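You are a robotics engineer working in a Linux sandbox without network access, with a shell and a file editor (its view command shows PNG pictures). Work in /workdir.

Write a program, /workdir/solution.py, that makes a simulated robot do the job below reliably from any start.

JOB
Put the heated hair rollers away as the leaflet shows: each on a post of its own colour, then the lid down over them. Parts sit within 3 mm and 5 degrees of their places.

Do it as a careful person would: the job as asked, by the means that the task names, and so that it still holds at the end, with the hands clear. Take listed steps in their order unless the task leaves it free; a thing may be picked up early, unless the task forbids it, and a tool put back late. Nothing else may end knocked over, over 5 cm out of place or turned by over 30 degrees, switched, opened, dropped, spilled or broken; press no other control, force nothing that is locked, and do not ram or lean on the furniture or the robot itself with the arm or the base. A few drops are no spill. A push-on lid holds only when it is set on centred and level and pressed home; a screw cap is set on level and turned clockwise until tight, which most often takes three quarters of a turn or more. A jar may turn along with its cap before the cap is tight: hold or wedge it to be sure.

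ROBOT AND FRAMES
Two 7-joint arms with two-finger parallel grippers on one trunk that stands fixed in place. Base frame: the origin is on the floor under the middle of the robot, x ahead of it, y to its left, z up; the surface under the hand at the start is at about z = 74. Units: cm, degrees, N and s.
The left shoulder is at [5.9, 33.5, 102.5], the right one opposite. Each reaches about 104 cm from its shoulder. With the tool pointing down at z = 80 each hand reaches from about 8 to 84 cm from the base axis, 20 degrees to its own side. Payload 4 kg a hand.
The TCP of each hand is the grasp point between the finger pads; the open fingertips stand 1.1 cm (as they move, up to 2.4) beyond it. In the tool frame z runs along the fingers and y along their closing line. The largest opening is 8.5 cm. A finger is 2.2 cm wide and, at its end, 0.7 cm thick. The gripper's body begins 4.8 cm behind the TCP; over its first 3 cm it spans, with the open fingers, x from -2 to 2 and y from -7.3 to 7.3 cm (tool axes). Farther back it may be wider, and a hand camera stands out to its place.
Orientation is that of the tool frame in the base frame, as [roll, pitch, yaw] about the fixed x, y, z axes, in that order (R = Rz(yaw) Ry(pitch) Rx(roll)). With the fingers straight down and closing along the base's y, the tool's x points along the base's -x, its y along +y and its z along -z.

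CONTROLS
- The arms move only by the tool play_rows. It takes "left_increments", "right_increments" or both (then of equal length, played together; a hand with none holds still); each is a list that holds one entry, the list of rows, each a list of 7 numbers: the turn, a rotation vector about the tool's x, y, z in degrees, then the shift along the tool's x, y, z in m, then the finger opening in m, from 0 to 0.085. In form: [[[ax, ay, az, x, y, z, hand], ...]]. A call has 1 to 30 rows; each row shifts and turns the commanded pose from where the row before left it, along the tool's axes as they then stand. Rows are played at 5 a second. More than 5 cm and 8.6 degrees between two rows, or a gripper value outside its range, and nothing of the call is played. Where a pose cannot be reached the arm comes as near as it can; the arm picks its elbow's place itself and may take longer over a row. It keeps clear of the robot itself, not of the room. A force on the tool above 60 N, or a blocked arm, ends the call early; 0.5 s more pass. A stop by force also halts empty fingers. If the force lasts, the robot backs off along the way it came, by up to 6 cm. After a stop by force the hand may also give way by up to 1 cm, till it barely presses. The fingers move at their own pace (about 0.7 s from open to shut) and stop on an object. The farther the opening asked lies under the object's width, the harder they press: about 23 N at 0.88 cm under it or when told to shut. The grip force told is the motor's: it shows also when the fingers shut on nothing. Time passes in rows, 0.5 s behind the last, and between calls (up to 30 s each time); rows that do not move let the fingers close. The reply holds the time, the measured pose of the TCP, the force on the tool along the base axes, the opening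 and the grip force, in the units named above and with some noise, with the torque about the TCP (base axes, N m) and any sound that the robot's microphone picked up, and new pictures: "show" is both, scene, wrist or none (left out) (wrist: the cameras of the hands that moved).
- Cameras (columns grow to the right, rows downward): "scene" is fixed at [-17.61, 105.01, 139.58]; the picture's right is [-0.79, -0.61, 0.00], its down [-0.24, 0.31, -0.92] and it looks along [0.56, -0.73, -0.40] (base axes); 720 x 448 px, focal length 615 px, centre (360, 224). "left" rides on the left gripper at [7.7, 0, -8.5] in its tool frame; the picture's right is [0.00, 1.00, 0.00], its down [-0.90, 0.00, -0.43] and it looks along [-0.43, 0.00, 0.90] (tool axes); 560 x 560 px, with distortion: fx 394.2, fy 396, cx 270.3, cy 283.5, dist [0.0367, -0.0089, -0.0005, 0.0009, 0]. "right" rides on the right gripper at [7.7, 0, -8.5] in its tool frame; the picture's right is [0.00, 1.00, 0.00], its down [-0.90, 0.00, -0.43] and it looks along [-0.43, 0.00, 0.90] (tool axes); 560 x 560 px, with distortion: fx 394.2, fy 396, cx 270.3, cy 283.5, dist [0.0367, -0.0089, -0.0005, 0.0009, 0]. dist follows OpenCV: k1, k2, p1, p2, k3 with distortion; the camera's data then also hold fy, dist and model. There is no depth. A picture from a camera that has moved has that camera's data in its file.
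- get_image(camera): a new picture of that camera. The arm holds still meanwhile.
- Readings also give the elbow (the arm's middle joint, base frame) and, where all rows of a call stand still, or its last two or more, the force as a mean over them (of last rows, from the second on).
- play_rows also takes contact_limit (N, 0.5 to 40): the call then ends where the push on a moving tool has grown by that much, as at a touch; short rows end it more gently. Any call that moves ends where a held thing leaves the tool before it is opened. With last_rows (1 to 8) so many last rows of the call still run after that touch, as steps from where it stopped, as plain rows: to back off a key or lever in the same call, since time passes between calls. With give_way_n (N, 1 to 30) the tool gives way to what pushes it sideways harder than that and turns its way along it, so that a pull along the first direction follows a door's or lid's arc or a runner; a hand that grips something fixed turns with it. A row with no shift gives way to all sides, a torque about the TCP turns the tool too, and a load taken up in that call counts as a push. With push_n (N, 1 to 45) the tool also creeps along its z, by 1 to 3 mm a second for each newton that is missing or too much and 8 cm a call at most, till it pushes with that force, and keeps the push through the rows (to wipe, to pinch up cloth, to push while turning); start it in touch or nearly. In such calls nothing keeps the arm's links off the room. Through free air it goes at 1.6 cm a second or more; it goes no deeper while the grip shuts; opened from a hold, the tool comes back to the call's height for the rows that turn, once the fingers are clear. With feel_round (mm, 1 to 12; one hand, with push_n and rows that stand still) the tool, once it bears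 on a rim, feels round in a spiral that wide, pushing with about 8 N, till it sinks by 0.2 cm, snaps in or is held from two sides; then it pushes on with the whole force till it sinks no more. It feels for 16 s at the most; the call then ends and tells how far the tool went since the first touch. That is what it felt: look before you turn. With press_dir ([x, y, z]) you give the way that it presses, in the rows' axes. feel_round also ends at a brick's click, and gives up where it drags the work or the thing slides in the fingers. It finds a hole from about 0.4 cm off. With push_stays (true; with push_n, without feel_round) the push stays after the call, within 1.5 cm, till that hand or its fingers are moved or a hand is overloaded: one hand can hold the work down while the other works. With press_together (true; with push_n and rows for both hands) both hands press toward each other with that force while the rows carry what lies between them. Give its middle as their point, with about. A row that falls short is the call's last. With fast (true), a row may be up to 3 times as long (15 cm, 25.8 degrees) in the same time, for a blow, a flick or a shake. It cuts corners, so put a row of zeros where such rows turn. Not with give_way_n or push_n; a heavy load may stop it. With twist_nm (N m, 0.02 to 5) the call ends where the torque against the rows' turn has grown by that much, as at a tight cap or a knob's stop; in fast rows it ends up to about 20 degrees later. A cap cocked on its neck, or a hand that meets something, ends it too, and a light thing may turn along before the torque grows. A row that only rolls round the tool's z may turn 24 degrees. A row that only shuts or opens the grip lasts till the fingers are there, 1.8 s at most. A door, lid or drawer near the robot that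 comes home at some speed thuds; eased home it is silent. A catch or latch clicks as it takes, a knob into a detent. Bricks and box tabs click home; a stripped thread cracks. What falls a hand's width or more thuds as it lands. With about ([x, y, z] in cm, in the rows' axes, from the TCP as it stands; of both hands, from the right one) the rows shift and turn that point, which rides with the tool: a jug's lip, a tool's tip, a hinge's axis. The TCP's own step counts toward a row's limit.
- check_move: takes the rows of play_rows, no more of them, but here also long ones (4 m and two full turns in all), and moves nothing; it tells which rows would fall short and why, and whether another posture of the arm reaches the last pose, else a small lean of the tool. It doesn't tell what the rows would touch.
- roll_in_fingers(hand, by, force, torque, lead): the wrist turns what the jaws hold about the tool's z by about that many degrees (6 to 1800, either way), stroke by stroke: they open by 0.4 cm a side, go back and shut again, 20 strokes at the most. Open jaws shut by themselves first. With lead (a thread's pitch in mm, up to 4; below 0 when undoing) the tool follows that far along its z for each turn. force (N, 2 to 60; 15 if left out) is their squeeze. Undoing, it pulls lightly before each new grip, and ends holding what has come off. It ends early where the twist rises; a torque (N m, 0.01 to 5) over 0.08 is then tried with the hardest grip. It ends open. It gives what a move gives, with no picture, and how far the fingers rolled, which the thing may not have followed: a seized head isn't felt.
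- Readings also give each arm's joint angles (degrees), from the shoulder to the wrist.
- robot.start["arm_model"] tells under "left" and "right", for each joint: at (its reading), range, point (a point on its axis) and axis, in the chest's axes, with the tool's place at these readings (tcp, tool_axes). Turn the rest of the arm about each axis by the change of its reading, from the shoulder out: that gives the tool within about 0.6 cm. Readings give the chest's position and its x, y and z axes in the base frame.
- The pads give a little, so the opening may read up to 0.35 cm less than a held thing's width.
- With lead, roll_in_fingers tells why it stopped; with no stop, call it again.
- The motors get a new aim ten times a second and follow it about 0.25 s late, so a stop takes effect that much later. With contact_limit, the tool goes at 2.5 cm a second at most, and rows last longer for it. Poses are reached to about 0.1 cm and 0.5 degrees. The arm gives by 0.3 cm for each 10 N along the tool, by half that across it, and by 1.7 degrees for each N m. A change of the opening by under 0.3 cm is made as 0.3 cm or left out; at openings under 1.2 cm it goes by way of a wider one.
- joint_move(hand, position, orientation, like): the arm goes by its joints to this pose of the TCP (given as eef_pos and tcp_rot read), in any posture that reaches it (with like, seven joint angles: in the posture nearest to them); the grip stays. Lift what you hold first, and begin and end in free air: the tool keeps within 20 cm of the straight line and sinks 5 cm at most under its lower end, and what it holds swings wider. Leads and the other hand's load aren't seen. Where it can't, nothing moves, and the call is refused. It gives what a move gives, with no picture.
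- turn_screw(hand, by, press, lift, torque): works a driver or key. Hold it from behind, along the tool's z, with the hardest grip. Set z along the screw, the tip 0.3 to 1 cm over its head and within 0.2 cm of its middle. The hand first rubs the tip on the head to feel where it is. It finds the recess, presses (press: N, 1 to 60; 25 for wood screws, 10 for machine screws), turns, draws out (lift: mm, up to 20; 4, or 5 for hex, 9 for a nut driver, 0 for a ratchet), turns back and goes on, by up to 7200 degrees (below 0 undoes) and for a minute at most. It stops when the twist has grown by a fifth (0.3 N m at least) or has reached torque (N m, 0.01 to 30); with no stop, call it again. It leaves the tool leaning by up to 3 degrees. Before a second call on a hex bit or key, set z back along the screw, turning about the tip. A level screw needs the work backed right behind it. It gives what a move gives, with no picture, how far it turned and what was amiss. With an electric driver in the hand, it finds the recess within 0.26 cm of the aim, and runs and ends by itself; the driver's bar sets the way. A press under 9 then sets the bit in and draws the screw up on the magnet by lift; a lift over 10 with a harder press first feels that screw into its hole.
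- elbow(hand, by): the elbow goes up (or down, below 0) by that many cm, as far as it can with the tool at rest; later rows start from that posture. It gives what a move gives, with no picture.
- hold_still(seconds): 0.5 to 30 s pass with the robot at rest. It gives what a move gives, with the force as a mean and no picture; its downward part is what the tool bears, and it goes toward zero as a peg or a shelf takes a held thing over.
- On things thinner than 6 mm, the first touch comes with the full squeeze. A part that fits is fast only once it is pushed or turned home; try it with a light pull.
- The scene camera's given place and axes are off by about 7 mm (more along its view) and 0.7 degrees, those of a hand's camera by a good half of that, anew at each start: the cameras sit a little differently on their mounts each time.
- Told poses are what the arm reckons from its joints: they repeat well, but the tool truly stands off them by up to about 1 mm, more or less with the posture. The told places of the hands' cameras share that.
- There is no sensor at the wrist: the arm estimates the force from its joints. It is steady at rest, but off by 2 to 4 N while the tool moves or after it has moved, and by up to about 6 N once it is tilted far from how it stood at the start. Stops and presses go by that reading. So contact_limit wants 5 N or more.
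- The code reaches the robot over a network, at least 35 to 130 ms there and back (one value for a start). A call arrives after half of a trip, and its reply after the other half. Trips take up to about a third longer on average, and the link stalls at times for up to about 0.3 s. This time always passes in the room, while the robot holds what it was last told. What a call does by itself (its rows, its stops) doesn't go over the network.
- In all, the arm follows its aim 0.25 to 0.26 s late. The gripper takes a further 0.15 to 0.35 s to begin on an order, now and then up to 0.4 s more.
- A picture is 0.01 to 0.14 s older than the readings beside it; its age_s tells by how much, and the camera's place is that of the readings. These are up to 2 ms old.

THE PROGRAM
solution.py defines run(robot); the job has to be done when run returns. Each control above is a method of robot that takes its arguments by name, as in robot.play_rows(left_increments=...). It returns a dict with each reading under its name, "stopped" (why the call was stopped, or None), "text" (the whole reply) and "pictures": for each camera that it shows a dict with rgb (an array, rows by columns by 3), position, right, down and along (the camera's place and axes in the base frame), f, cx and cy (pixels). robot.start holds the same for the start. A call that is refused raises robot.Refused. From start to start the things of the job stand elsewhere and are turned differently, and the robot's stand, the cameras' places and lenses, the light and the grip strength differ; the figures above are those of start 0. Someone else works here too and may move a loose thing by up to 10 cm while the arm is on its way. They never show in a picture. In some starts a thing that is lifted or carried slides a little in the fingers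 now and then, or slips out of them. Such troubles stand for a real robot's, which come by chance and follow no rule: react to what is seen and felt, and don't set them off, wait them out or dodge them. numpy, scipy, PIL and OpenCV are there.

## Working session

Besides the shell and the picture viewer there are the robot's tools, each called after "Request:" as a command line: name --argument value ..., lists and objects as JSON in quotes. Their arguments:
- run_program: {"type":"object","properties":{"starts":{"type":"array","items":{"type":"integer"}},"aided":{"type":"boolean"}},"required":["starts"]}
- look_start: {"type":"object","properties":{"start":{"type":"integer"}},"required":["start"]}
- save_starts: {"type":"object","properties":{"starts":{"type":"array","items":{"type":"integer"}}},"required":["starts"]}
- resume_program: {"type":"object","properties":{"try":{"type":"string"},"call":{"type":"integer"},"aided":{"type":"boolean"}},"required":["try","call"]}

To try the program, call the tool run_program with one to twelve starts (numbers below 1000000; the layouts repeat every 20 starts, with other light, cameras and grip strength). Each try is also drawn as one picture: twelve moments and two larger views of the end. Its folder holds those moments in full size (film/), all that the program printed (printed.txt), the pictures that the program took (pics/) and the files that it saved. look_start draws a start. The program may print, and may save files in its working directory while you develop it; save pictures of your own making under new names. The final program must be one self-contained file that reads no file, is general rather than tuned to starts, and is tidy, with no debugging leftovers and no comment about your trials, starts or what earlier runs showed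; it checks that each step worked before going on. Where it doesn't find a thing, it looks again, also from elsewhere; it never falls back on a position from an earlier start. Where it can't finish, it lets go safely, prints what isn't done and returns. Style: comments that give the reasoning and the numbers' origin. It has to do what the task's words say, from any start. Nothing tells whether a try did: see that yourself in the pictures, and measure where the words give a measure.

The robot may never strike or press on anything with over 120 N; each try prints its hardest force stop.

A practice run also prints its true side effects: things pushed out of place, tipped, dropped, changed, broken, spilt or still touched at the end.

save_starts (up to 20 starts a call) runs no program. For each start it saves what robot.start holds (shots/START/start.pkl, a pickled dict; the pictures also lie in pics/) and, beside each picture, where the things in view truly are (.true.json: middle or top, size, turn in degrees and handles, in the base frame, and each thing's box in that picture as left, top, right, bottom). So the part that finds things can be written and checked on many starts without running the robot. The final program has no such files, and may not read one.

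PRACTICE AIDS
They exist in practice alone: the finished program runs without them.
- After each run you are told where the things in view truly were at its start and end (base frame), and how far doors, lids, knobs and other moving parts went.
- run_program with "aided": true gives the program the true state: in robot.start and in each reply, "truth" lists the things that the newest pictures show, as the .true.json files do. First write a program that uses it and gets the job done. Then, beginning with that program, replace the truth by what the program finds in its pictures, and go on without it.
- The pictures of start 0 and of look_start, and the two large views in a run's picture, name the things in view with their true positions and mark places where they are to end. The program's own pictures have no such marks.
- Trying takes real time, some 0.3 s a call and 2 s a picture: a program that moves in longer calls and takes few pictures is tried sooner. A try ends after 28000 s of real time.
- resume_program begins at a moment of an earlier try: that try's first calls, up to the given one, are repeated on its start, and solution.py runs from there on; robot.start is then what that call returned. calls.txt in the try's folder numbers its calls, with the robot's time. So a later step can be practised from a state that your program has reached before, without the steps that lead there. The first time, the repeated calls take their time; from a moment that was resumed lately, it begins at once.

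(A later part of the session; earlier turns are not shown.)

```bash
cd /workdir; ls -la . src dev runs; cat src/a_head.py src/b_geometry.py src/c_arm.py
```

```text
.:
total 76
drwxr-xr-x  9 agent agent  4096 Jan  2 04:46 .
drwxr-xr-x 22 root  root   4096 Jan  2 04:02 ..
drwxr-xr-x  2 agent agent  4096 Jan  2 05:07 dev
drwxr-xr-x  2 agent agent  4096 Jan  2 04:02 pics
drwxr-xr-x  7 agent agent  4096 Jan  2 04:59 runs
drwxr-xr-x 22 agent agent  4096 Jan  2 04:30 shots
-rw-r--r--  1 agent agent 39400 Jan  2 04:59 solution.py
drwxr-xr-x  2 agent agent  4096 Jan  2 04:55 src
drwxr-xr-x  3 agent agent  4096 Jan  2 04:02 start0
drwxr-xr-x  2 agent agent  4096 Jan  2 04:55 view

dev:
total 100
drwxr-xr-x 2 agent agent 4096 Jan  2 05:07 .
drwxr-xr-x 9 agent agent 4096 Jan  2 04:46 ..
-rw-r--r-- 1 agent agent 6948 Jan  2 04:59 aided_job.py
-rw-r--r-- 1 agent agent 3249 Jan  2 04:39 arm.py
-rw-r--r-- 1 agent agent 7494 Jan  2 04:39 base.py
-rw-r--r-- 1 agent agent  614 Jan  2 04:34 cams.py
-rw-r--r-- 1 agent agent 5018 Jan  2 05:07 fake.py
-rw-r--r-- 1 agent agent  615 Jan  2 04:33 grid.py
-rw-r--r-- 1 agent agent 1732 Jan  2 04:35 kin.py
-rw-r--r-- 1 agent agent  564 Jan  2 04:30 mont.py
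-rw-r--r-- 1 agent agent 1305 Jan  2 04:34 ortho.py
-rw-r--r-- 1 agent agent  572 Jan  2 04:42 sh.py
-rw-r--r-- 1 agent agent  823 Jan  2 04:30 summ.py
-rw-r--r-- 1 agent agent  716 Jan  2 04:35 t1.py
-rw-r--r-- 1 agent agent  857 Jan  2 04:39 t2.py
-rw-r--r-- 1 agent agent 1347 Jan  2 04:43 t3.py
-rw-r--r-- 1 agent agent 3290 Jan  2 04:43 t4.py
-rw-r--r-- 1 agent agent 1086 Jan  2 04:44 t5.py
-rw-r--r-- 1 agent agent 1148 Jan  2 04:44 t6.py
-rw-r--r-- 1 agent agent 1037 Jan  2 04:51 t7.py
-rw-r--r-- 1 agent agent 2074 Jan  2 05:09 t8.py
-rw-r--r-- 1 agent agent 3863 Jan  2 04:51 v1.py

runs:
total 28
drwxr-xr-x 7 agent agent 4096 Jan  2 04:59 .
drwxr-xr-x 9 agent agent 4096 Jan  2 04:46 ..
drwxr-xr-x 4 agent agent 4096 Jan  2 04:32 002_start0
drwxr-xr-x 4 agent agent 4096 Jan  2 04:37 003_start15
drwxr-xr-x 4 agent agent 4096 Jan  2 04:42 004_start15
drwxr-xr-x 4 agent agent 4096 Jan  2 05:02 005_start0
drwxr-xr-x 4 agent agent 4096 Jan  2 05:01 005_start2

src:
total 56
drwxr-xr-x 2 agent agent  4096 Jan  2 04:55 .
drwxr-xr-x 9 agent agent  4096 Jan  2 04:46 ..
-rw-r--r-- 1 agent agent  2158 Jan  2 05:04 a_head.py
-rw-r--r-- 1 agent agent  5208 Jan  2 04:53 b_geometry.py
-rw-r--r-- 1 agent agent  5904 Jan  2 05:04 c_arm.py
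-rw-r--r-- 1 agent agent  4923 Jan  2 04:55 d_world.py
-rw-r--r-- 1 agent agent 11172 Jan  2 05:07 f_hand.py
-rw-r--r-- 1 agent agent  5139 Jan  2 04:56 g_plan.py
"""Puts the heated hair rollers away in the leaflet's order: purple, pink, teal, then the lid.

Everything is found with the two hand cameras, by fitting the known shapes to the edges in the
pictures. Each thing is measured again just before it is gripped, and once more in the fingers
just before it is set down, so a thing that has been moved or has slid is followed.
Lengths are in cm, angles in degrees, forces in N, places in the base frame.
"""
from collections import namedtuple
from functools import lru_cache
from itertools import islice

import cv2
import numpy as np
from scipy.optimize import least_squares
from scipy.spatial.transform import Rotation

# Sizes of the things, triangulated from close pictures; boxes are given as x, y, z.
TABLE = 74.0                            # the working height that the task gives
TABLE_FRONT, TABLE_BACK = 42.0, 39.0    # from the board's middle to the table's front edge and to the back wall
SIDE_WALL, SIDE_WALL_FRONT = 58.5, 33.0  # from the board's middle to the wall on the right and to its front end
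BOARD = np.array([33.0, 70.0, 1.0])
LEAFLET_WIDTH, LEAFLET_LENGTH, LEAFLET_LEAN, LEAFLET_GAP = 42.3, 29.9, 29.5, 2.0
HEATER = np.array([17.2, 24.4, 4.2])    # x points from the teal row to the purple one
DECK = np.array([16.0, 23.1])           # the dark plate that carries the posts; the lid fits round it
LEDGE = 3.4                             # height of the white rim that the lid rests on
POST = 4.6
LENGTH, DOT = 6.2, 0.36                 # of every roller; radius of the white dot on its closed end
LID = np.array([16.8, 23.8, 8.6])
HANDLE = np.array([1.5, 6.0, 2.0])
CLEAR = TABLE + 13.0                    # 1.4 cm over the tallest thing, the lid's handle

# In the leaflet's order. hue is the direction of (ln R/G, ln B/G) as seen from grey.
Kind = namedtuple("Kind", "name radius post_radius row pitch count hue")
KINDS = (Kind("purple", 1.90, 0.9, 4.93, 5.525, 4, 64),
         Kind("pink", 1.50, 0.7, -0.51, 5.525, 4, 21),
         Kind("teal", 1.15, 0.5, -5.44, 4.42, 5, 180))


class Mishap(Exception):
    """A step did not work; the hand is made free and the job is planned anew."""


# ---------------------------------------------------------------- geometry

X, Y, Z = np.eye(3)
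DOWN = np.diag([-1.0, 1.0, -1.0])       # the tool pointing down and closing along y


def norm(v):
    return np.linalg.norm(v, axis=-1)


def unit(v):
    return v / np.maximum(norm(v), 1e-9)[..., None]


def wrap(degrees, period=360):
    return (degrees + period / 2) % period - period / 2


def heading(v):
    return np.degrees(np.arctan2(v[..., 1], v[..., 0]))


def angle(a, b):
    return np.degrees(np.arctan2(norm(np.cross(a, b)), (a * b).sum(-1)))


def turns(axis, degrees):
    """Rotation matrices about a unit axis, for one angle or an array of them."""
    a = np.radians(np.asarray(degrees, float))[..., None, None]
    k = np.cross(np.eye(3), axis)
    return np.eye(3) + np.sin(a) * k + (1 - np.cos(a)) * (k @ k)


def swing(a, b, share=1.0):
    """The shortest turn from direction a to direction b, or a share of it."""
    return turns(unit(np.cross(a, b)), share * angle(a, b))


def circle(count):
    """Points on the unit circle in the xy plane."""
    return turns(Z, np.arange(count) * 360 / count) @ X


def grid(*axes):
    return np.stack(np.meshgrid(*axes, indexing="ij"), -1).reshape(-1, len(axes))


class Pose:
    """Places p with axes R (in columns), one or an array. a @ b chains them, a(points) maps points."""

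    def __init__(self, p=(0.0, 0.0, 0.0), R=np.eye(3)):
        shape = np.broadcast_shapes(np.shape(p)[:-1], np.shape(R)[:-2])
        self.p = np.broadcast_to(np.asarray(p, float), shape + (3,))
        self.R = np.broadcast_to(R, shape + (3, 3))
        self.x, self.y, self.z = self.R[..., 0], self.R[..., 1], self.R[..., 2]

    def __matmul__(self, other):
        return Pose(self.p + (self.R @ other.p[..., None])[..., 0], self.R @ other.R)

    def __call__(self, points):
        return points @ self.R.swapaxes(-1, -2) + (self.p if self.p.ndim == 1 else self.p[..., None, :])

    def __add__(self, shift):
        return Pose(self.p + shift, self.R)

    def __getitem__(self, index):
        return Pose(self.p[index], self.R[index])

    def __len__(self):
        return len(self.p)

    def inverse(self):
        return Pose(-(self.p[..., None, :] @ self.R)[..., 0, :], self.R.swapaxes(-1, -2))

    def raised_to(self, z):
        return self + np.maximum(0.0, z - self.p[..., 2:]) * Z


def join(*poses):
    return Pose(np.vstack([a.p.reshape(-1, 3) for a in poses]), np.vstack([a.R.reshape(-1, 3, 3) for a in poses]))


def nudge(six):
    """The small motion made of a shift and a rotation vector."""
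    return Pose(six[:3], Rotation.from_rotvec(six[3:], degrees=True).as_matrix())


def line(a, b, long_way=False, step=3.5):
    """Poses from a (left out) to b, within the limits of a row (5 cm, 8.6 degrees). The tool's z
    swings the short way while the tool rolls about it, so it never leans more than at the ends."""
    rest = (swing(a.z, b.z) @ a.R).T @ b.R
    roll = heading(rest[:, 0])
    roll -= long_way * np.copysign(360, roll)
    count = int(max(norm(b.p - a.p) / step, np.hypot(roll, angle(a.z, b.z)) / 7)) + 1
    share = np.arange(1, count + 1) / count
    return Pose(a.p + share[:, None] * (b.p - a.p), swing(a.z, b.z, share) @ a.R @ turns(Z, share * roll))


class Solid:
    """A box or, if round, a cylinder about its z axis; the pose is that of its middle."""

    def __init__(self, pose, size, round=False):
        self.pose, self.half, self.round = pose, np.asarray(size, float) / 2, round

    def distance(self, points):
        """From the surface; below 0 inside."""
        q = np.abs((points - self.pose.p) @ self.pose.R)
        if self.round:
            gaps = np.hypot(q[..., 0], q[..., 1]) - self.half[0], q[..., 2] - self.half[2]
        else:
            gaps = np.moveaxis(q - self.half, -1, 0)
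        return np.sqrt(sum(np.maximum(g, 0) ** 2 for g in gaps)) + np.minimum(np.max(gaps, 0), 0)

    def hides(self, eye, points, grow=0.0):
        """Whether the sight line from eye to each point passes through the solid grown by so much."""
        o, d, half = (eye - self.pose.p) @ self.pose.R, (points - eye) @ self.pose.R + 1e-9, self.half + grow
        ends = np.stack([(-half - o) / d, (half - o) / d])
        enter, leave = ends.min(0).max(-1), ends.max(0).min(-1)
        hit = (enter < leave) & (leave > 0) & (enter < 1)
        if self.round:
            nearest = np.clip(-(d[..., :2] @ o[:2]) / (d[..., :2] ** 2).sum(-1), enter, np.minimum(leave, 1))
            hit &= norm(o[:2] + nearest[..., None] * d[..., :2]) < half[0]
        return hit

    def skin(self, spacing):
        """Points on the surface."""
        axes = [np.linspace(-h, h, int(2 * h / spacing) + 2) for h in self.half]
        if self.round:
            return self.pose((circle(12) * self.half[0] + axes[2][:, None, None] * Z).reshape(-1, 3))
        points = grid(*axes)
        return self.pose(points[(np.abs(points) > self.half - 1e-6).any(1)])


def box(low, high, frame=Pose()):
    return Solid(frame @ Pose(np.add(low, high) / 2), np.abs(np.subtract(high, low)))


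def rod(a, b, radius):
    return Solid(Pose((a + b) / 2, swing(Z, b - a)), (2 * radius, 2 * radius, norm(b - a)), round=True)


# ---------------------------------------------------------------- the robot's shape and joints

def finger_tip(opening):
    """How far the fingertips stand beyond the TCP: the fingers swing back as they open."""
    return np.interp(opening, [2.3, 3.8, 5.0, 6.5, 8.5], [2.4, 2.3, 2.1, 1.8, 1.15])


def jaw_boxes(opening):
    """What the hand's own camera sees of it, in the tool frame: (box, gap to keep from other things).
    The sizes are the task's, filled in from pictures that one hand took of the other."""
    inner, tip = opening / 2, finger_tip(opening)
    parts = [(box((-2, -7.4, -9.5), (2, 7.4, -4.6)), 0.8)]
    for side in (-1, 1):
        parts += [(box((-1.1, side * inner, tip - 0.65), (1.1, side * (inner + 0.7), tip)), 0.15),
                  (box((-1.1, side * inner, tip - 3.9), (1.1, side * (inner + 1.35), tip - 0.65)), 0.15),
                  (box((-1.4, side * inner, tip - 7.0), (1.4, side * (inner + 3.3), tip - 3.9)), 0.4)]
    return parts


@lru_cache(maxsize=None)
def hand_points(opening):
    """Points on the whole hand in the tool frame, and the gap that each is to keep."""
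    parts = jaw_boxes(opening) + [(rod(-18 * Z, -7 * Z, 3.9), 1.0),                    # body
                                  (box((-5.6, -1.8, -13), (-3, 1.8, -8)), 1.0),        # plug
                                  (box((3.5, -2.5, -12.5), (10, 2.5, -7.5)), 1.2),     # camera
                                  (box((3.5, -5.5, -18), (9, 5.5, -15)), 1.5)]         # wrist module
    skins = [solid.skin(0.5 + 1.8 * gap) for solid, gap in parts]
    return np.vstack(skins), np.concatenate([np.full(len(s), gap) for s, (_, gap) in zip(skins, parts)])


class Arm:
    """Kinematics from robot.start["arm_model"]; q holds one posture in each row."""

    def __init__(self, start, name):
        model = start["arm_model"][name]
        self.points = np.add(model["point"], start["chest position"])
        self.axes = unit(np.array(model["axis"]))
        self.tool = Pose(np.add(model["tcp"], start["chest position"]), np.array(model["tool_axes"]).T)
        self.low, self.high = np.array(model["range"]).T
        # Kept as it is with all joints at 0, where the arm stands straight up.
        points, axes, tool = self.forward(-np.array([model["at"]]))
        self.points, self.axes, self.tool = points[0], axes[0], tool[0]
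        self.shoulder = np.append(self.points[0, :2], self.points[1, 2])
        self.upper, self.fore, self.hand = np.diff([*self.points[[1, 3, 5], 2], self.tool.p[2]])

    def forward(self, q):
        """The joints' places and axes, and the tool's pose."""
        R, shift = np.broadcast_to(np.eye(3), (len(q), 3, 3)), np.zeros((len(q), 3))
        points, axes = [], []
        for point, axis, degrees in zip(self.points, self.axes, q.T):
            points.append(R @ point + shift)
            axes.append(R @ axis)
            R = R @ turns(axis, degrees)
            shift = points[-1] - R @ point
        return np.stack(points, 1), np.stack(axes, 1), Pose(shift, R) @ self.tool

    def stretch(self, tool):
        """The distance from shoulder to wrist, as a share of the straight arm's."""
        return norm(tool.p - self.hand * tool.z - self.shoulder) / (self.upper + self.fore)

    def follow(self, q, tool):
        """The least change of the joints that brings the tool there, which is how rows move the arm.
        Lengths count in units of 30 cm, about the hand's, so that they weigh like radians."""
        for _ in range(2):
            points, axes, now = self.forward(q)
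            J = np.concatenate([np.cross(axes, now.p[:, None] - points) / 30, axes], 2)
            error = np.hstack([(tool.p - now.p) / 30, Rotation.from_matrix(tool.R @ now.R.swapaxes(1, 2)).as_rotvec()])
            q = q + np.degrees(J @ np.linalg.solve(J.swapaxes(1, 2) @ J + 1e-4 * np.eye(6), error[..., None]))[..., 0]
        return q

    def rough_postures(self, tool, swivel, bend):
        """Postures, good to 2 degrees, with the elbow swung by swivel off its highest place and the
        wrist bent the way of bend's sign. Tool poses or swivels may come as arrays."""
        span = tool.p - self.hand * tool.z - self.shoulder
        length, n = norm(span)[..., None], unit(span)
        along = np.clip((length ** 2 + self.upper ** 2 - self.fore ** 2) / (2 * length), -self.upper, self.upper)
        up, swivel = unit(Z - n[..., 2:] * n), np.radians(swivel)[..., None]
        upper = along * n + np.sqrt(self.upper ** 2 - along ** 2) * (np.cos(swivel) * up + np.sin(swivel) * np.cross(up, n))
        q1, q2 = heading(upper), angle(upper, Z)
        A = turns(Z, q1) @ turns(Y, q2)
        fore = np.einsum("nji,nj->ni", A, span - upper)
        q3, q4 = heading(fore), angle(fore, Z)
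        W = (A @ turns(Z, q3) @ turns(Y, q4)).swapaxes(1, 2) @ tool.R @ self.tool.R.T
        q5, q6, q7 = heading(W[..., 2]), angle(W[..., 2], Z), 180 - heading(W[:, 2])
        q = np.stack([q1, q2, q3, q4, q5, q6, q7], 1) * np.round(self.axes[:, 1] + self.axes[:, 2])
        return wrap(np.where(q[:, [5]] * bend < 0, q * [1, 1, 1, 1, 1, -1, 1] + [0, 0, 0, 0, 180, 0, 180], q))

    def postures(self, tool):
        """Postures for one tool pose: the elbow up to 60 degrees off its highest place, the wrist bent either way."""
        if not 0.33 < self.stretch(tool) < 0.99:
            return np.zeros((0, 7))
        return self.follow(np.vstack([self.rough_postures(tool, np.arange(-60, 61, 15), bend) for bend in (1, -1)]), tool)

    def freedom(self, q):
        """Degrees left to the nearest joint limit; the elbow's limit is the nearly straight arm."""
        return np.minimum(q - self.low, self.high - q).min(-1)

    def links(self, q):
        """Shoulder, elbow, wrist and the back of the gripper."""
        points, _, tool = self.forward(q)
        return points[:, 1], points[:, 3], points[:, 5], tool.p - 18 * tool.z
```

```bash
cd /workdir; cat src/d_world.py src/f_hand.py
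```

```text
# ---------------------------------------------------------------- what stands where

class Roller:
    """Its pose is that of its middle, with z toward the closed end."""

    def __init__(self, kind, pose):
        self.kind, self.pose = kind, pose
        self.end_proof = 0.0        # evidence that z does point to the closed end

    def solid(self):
        return Solid(self.pose, (2 * self.kind.radius, 2 * self.kind.radius, LENGTH), round=True)

    def upright(self):
        return self.pose.z[2] > 0.7


class Post:
    """place is the foot of the post in the heater's frame."""

    def __init__(self, kind, index):
        self.kind, self.filled = kind, False
        self.place = np.array([kind.row, (index - (kind.count - 1) / 2) * kind.pitch, HEATER[2]])

    def seat(self, heater):
        return heater @ Pose(self.place + LENGTH / 2 * Z)

    def solid(self, heater):
        if self.filled:
            return Roller(self.kind, self.seat(heater)).solid()
        return rod(heater(self.place), heater(self.place + POST * Z), self.kind.post_radius)


def lying(direction):
    """The axes of a roller on its side whose closed end points that way (degrees); x is up."""
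    return turns(Z, direction) @ np.array([Z, -Y, X]).T


def block(size, frame):
    """A box that stands on the frame's origin."""
    return Solid(frame @ Pose(size[2] / 2 * Z), size)


def lid_solids(lid):
    return [block(LID, lid), block(HANDLE, lid @ Pose(LID[2] * Z))]


class World:
    """Board, heater and lid are given by the middle of their undersides, the leaflet by its span in y."""

    def __init__(self):
        self.board = self.leaflet = self.heater = self.lid = None
        self.posts = [Post(kind, i) for kind in KINDS for i in range(kind.count)]
        self.loose = []

    def free_posts(self, kind):
        return [post for post in self.posts if post.kind is kind and not post.filled]

    def off_board(self, points):
        """How far outside the board's outline, below 0 on it."""
        return (np.abs(points - self.board.p) - BOARD / 2)[..., :2].max(-1)

    def surface(self, points):
        return TABLE + BOARD[2] * (self.off_board(points) < 0)

    def furniture(self):
        """The board has its fixed place on the table, so it also tells where the walls are."""
        x, y, _ = self.board.p
        foot = Pose((x + BOARD[0] / 2 + LEAFLET_GAP, 0, TABLE), turns(Y, LEAFLET_LEAN))
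        return [box((x - TABLE_FRONT, -200, 0), (200, 200, TABLE)), block(BOARD, self.board),
                box((0, self.leaflet[0], 0), (20, self.leaflet[1], LEAFLET_LENGTH), foot),
                box((x + TABLE_BACK, -200, 0), (200, 200, 250)),
                box((x - SIDE_WALL_FRONT, -200, 0), (200, y - SIDE_WALL, 250))]

    def things(self, but=None):
        solids = [roller.solid() for roller in self.loose if roller is not but]
        if self.heater is not None:
            solids += [block(HEATER, self.heater)] + [post.solid(self.heater) for post in self.posts]
        return solids + (lid_solids(self.lid) if self.lid is not None else [])

    def crowding(self, tools, opening, but=None):
        """A cost for each tool pose that grows as the hand nears things; endless where a gap is not kept."""
        points, gaps = hand_points(opening)
        points = tools(points)
        owner, index = np.nonzero(points[..., 2] < CLEAR + 1)
        low, cost = points[owner, index], np.zeros(len(tools))
        slacks = [(solid.distance(points) / gaps).min(1) for solid in self.furniture()]
        for solid in self.things(but):
            near = np.abs(low - solid.pose.p).max(1) < norm(solid.half) + 1.5
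            slacks.append(np.full(len(tools), np.inf))
            np.minimum.at(slacks[-1], owner[near], solid.distance(low[near]) / gaps[index[near]])
        for slack in slacks:
            cost += np.where(slack < 1, np.inf, 8 * np.maximum(0, 1 / np.maximum(slack, 1) - 1 / 8))
        return cost

    def free_spots(self, shoulder):
        """Bare, flat places in easy reach of that shoulder, the best first and at least 7 cm apart."""
        x, y, _ = self.board.p
        spots = grid(np.arange(x - TABLE_FRONT + 9, x + 12, 1.5), np.arange(y - 42, y + 42, 1.5), [0.0])
        spots[:, 2] = self.surface(spots)
        room = np.min([solid.distance(spots + 3 * Z) for solid in self.things()], 0)
        reach = norm((spots - shoulder)[:, :2])
        # 4.5 cm keep a lying roller off the board's edge and leave the fingers room round it.
        good = (np.abs(self.off_board(spots)) > 4.5) & (room > 4.5) & (30 < reach) & (reach < 62)
        merit = np.minimum(room, 9) - np.abs(spots[:, 1] - y + 8) / 12 - np.abs(spots[:, 0] - x + 20) / 10
        chosen = []
        for spot in spots[good][np.argsort(-merit[good])]:
            if all(norm(spot - other) > 7 for other in chosen):
                chosen.append(spot)
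        return np.reshape(chosen, (-1, 3))


# ---------------------------------------------------------------- moving a hand

class Hand:
    """One arm. Rows are steps from the commanded pose, so that pose is kept here as aim."""

    def __init__(self, robot, name, world):
        self.robot, self.name, self.world = robot, name, world
        self.arm = Arm(robot.start, name)
        self.side = np.sign(self.arm.shoulder[1])
        self.trunk = [box((-40, -18, 0), (12, 18, 200)), rod(self.arm.shoulder * [1, 1, 0], self.arm.shoulder, 6.0)]
        self.read(robot.start)
        self.aim, self.opening = self.pose, 8.5
        self.load = []              # solids in the tool frame
        self.mount = Pose()         # the camera's true pose in its told one
        self.other = None
        self.dice = np.random.default_rng(0)

    # ---- the robot's controls

    def read(self, reply):
        rot = Rotation.from_euler("xyz", reply[self.name + "_tcp_rot"], degrees=True)
        self.pose = Pose(reply[self.name + "_eef_pos"], rot.as_matrix())
        self.q = np.array([reply[self.name + "_joint angles"]], float)
        self.width = reply[self.name + "_opening"]

    def play(self, path, **stops):
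        """Runs through the poses; False if the robot ended the move early."""
        steps = join(self.aim, path)[:-1].inverse() @ join(path)
        rows = np.column_stack([Rotation.from_matrix(np.array(steps.R)).as_rotvec(degrees=True), steps.p / 100,
                                np.full(len(steps), self.opening / 100)])
        for first in range(0, len(rows), 30):
            reply = self.robot.play_rows(**{self.name + "_increments": [rows[first:first + 30].tolist()]}, **stops)
            self.read(reply)
            if reply["stopped"] or "out of reach" in reply["text"]:
                self.aim = self.pose
                return False
        self.aim = join(path)[-1]
        return True

    def set_jaws(self, opening):
        if opening != self.opening:
            self.opening = opening
            self.play(self.aim)

    def joint_move(self, q):
        tool = self.arm.forward(q[None])[2][0]
        angles = Rotation.from_matrix(np.array(tool.R)).as_euler("xyz", degrees=True)
        reply = self.robot.joint_move(hand=self.name, position=tool.p.tolist(), orientation=angles.tolist(), like=q.tolist())
        self.read(reply)
        self.aim = self.pose if reply["stopped"] else tool
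        return not reply["stopped"]

    # ---- keeping clear

    def body(self, q, grow=0.0):
        """This arm as obstacles for the other one."""
        shoulder, elbow, wrist, back = (point[0] for point in self.arm.links(q))
        return [rod(shoulder, elbow + 6 * unit(elbow - shoulder), 6.0 + grow), rod(elbow, wrist, 6.0 + grow),
                rod(wrist, back, 5.5 + grow), box(np.array([-6, -7.5, -18]) - grow, np.array([10, 7.5, 2.5]) + grow,
                                                  self.arm.forward(q)[2][0])]

    def outline(self):
        """Points on the hand and its load, in the tool frame."""
        return np.vstack([hand_points(round(self.width, 1))[0]] + [solid.skin(1.5) for solid in self.load])

    def lifted(self, tools, extra=0.0):
        """The tool poses, raised until hand and load pass over everything on the table."""
        lowest = tools(self.outline())[..., 2].min(-1)
        return tools + np.maximum(0, CLEAR + extra - lowest)[..., None] * Z

    def arm_gaps(self, q, solids):
        """For each posture, the gaps round balls along the links: 6.5 cm in radius at the elbow, 4.7 at the wrist."""
        shoulder, elbow, wrist, back = self.arm.links(q)
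        balls = np.stack([a + share * (b - a) for a, b in ((shoulder, elbow), (elbow, wrist), (wrist, back))
                          for share in (0.4, 0.7, 1.0)], 1)
        radii = np.array([5.5, 5.5, 6.5, 5.5, 5.0, 4.7, 4.7, 4.7, 4.7])
        return np.min([solid.distance(balls) for solid in solids + self.trunk], 0) - radii

    def stands(self, tool):
        """The postures for a tool pose that are 15 degrees from the joints' ends, 3 cm from the room
        and 6 cm from the other arm where it parks."""
        q = self.arm.postures(tool)
        if not len(q):
            return q
        solids = self.world.furniture() + self.world.things() + self.other.body(self.other.rest_posture(), 3.0)
        return q[(self.arm.freedom(q) > 15) & (self.arm_gaps(q, solids).min(1) > 3)]

    def safe(self, q, hand_too=True):
        """Whether along these postures the arm keeps 2 cm from everything and the hand 1 cm from the room.
        A part that starts nearer than that must only not get nearer."""
        solids = self.world.furniture() + self.other.body(self.other.q)
        gaps = self.arm_gaps(q, solids + self.world.things())
        if (gaps < np.minimum(2.0, gaps[0] - 0.2)).any():
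            return False
        if hand_too:
            points = self.arm.forward(q)[2](self.outline())
            gaps = np.min([solid.distance(points) for solid in solids + self.trunk], 0)
        return not hand_too or not (gaps < np.minimum(1.0, gaps[0] - 0.2)).any()

    def trace(self, q, *paths):
        """The postures that rows along the paths will lead to, or None if the arm cannot follow."""
        postures = [q]
        if paths:
            path = join(*paths)
            # 10 degrees from the joints' ends, since the forecast is good to a few.
            least = min(10, self.arm.freedom(q)[0] - 1)
            for i in range(len(path)):
                postures.append(self.arm.follow(postures[-1], path[i]))
                if (self.arm.stretch(path[i]) > 0.99 or self.arm.freedom(postures[-1])[0] < least
                        or np.abs(postures[-1] - postures[-2]).max() > 20):
                    return None
        return np.vstack(postures)

    def can_go_on(self, q, paths):
        postures = self.trace(q, *paths)
        return postures is not None and self.safe(postures, hand_too=False)

    # ---- ways through free air: up, over the things, down

    def by_rows(self, goal, then):
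        """Along a straight line, the wrist rolling either way round."""
        for extra in (0, 9):
            up, over = self.lifted(self.aim, extra), self.lifted(goal, extra)
            for long_way in (False, True):
                path = join(line(self.aim, up), self.lifted(line(up, over, long_way), extra), line(over, goal))
                postures = self.trace(self.q, path)
                if postures is not None and self.safe(postures) and self.can_go_on(postures[-1:], then):
                    return [(self.play, path)]
        return None

    def sweep(self, *corners):
        """Stops for joint moves along straight lines between the postures, or None if that is not safe."""
        q = np.vstack([np.linspace(a, b, 24, endpoint=False) for a, b in zip(corners, corners[1:])] + [corners[-1]])
        tools = self.arm.forward(q)[2]
        lowest = tools(self.outline())[..., 2].min(1)
        if lowest.min() < min(CLEAR, lowest[0]) - 0.7 or self.arm.freedom(q[1:]).min() < 2 or not self.safe(q):
            return None
        # joint_move allows 20 cm off the straight line and 5 cm under its lower end; shorter pieces keep to that.
        for span in (24, 12, 8, 4):
            pieces = [tools.p[i:i + span + 1] for i in range(0, len(q) - 1, span)]
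            if all(norm(p - np.linspace(p[0], p[-1], len(p))).max() < 15 and p[:, 2].min() > p[[0, -1], 2].min() - 3
                   for p in pieces):
                break
        return q[span::span]

    def by_joints(self, goal, then, detour=False):
        """Slower, but it chooses the posture: near the present one, far from the joints' ends, the elbow high.
        Where the straight sweep is not safe, sweeps by way of postures scattered round its middle are tried."""
        rises = [line(self.aim, self.lifted(self.aim, extra)) for extra in (4, 0)] + [join(self.aim)]
        rise = next((path for path in rises if self.can_go_on(self.q, [path])), rises[-1])
        first = self.trace(self.q, rise)
        first = self.q[0] if first is None else first[-1]
        ends = []
        for over in (self.lifted(goal, 4), self.lifted(goal)):
            q = self.stands(over)
            if len(q):
                merit = 3 * self.arm.freedom(q) + 25 * self.arm.links(q)[1][:, 2] - np.abs(q - first).sum(1)
                good = (end for end in q[np.argsort(-merit)] if self.can_go_on(end[None], [line(over, goal), *then]))
                ends += islice(good, 3)
        for attempt in range(int(detour), 25):
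            for end in ends:
                middle = (first + end) / 2 + self.dice.normal(0, 1, 7) * [15, 15, 20, 15, 15, 20, 0]
                stops = self.sweep(first, middle, end) if attempt else self.sweep(first, end)
                if stops is not None:
                    return [(self.play, rise)] + [(self.joint_move, q) for q in stops] + [(self.slide, goal)]
        return None

    def slide(self, goal, step=3.5, **stops):
        return self.play(line(self.aim, goal, step=step), **stops)

    def travel(self, goal, *then, rows=True):
        """Goes to the goal in a posture from which the paths then can follow; False if there is no safe way."""
        for attempt in range(4):
            steps = rows and self.by_rows(goal, then) or self.by_joints(goal, then, detour=attempt > 0)
            if not steps:
                break
            try:
                if all(move(argument) for move, argument in steps):
                    return True
                raise Mishap(f"the {self.name} arm was stopped on its way")
            except self.robot.Refused:
                pass                # the robot's own check found fault with a joint move: another way is sought
        return False

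    def rest_pose(self):
        """High, back and to its own side, out of the other arm's way and view, the wrist's roll in mid range."""
        y = max(self.arm.shoulder[1] + 12 * self.side, self.world.board.p[1] - SIDE_WALL + 14)
        return Pose((30, y, TABLE + 31), turns(Z, 110 * self.side) @ DOWN)

    def rest_posture(self):
        return self.arm.rough_postures(join(self.rest_pose()), 0, 1)

    def park(self):
        if norm(self.aim.p - self.rest_pose().p) > 1 and not self.travel(self.rest_pose(), rows=False):
            raise Mishap(f"the {self.name} arm finds no way to the side")

    def choices(self, tools, costs):
        """The tool poses that this arm can take, also at travelling height, as (cost, index), the cheapest first.
        A nearly straight arm follows badly; long turns of the joints and nearness to their ends cost too."""
        high = tools.raised_to(CLEAR + 7)
        stretch = np.maximum(self.arm.stretch(tools), self.arm.stretch(high))
        q = self.arm.rough_postures(tools, 0, self.q[0, 5])
        costs = (costs + np.where(stretch > 0.985, np.inf, 60 * np.maximum(0, stretch - 0.93))
                 + np.abs(q - self.q).max(1) / 150 + np.maximum(0, 40 - self.arm.freedom(q)) / 20)
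        for i in np.argsort(costs)[:np.isfinite(costs).sum()]:
            if len(self.stands(tools[i])) and len(self.stands(high[i])):
                yield costs[i], i
```

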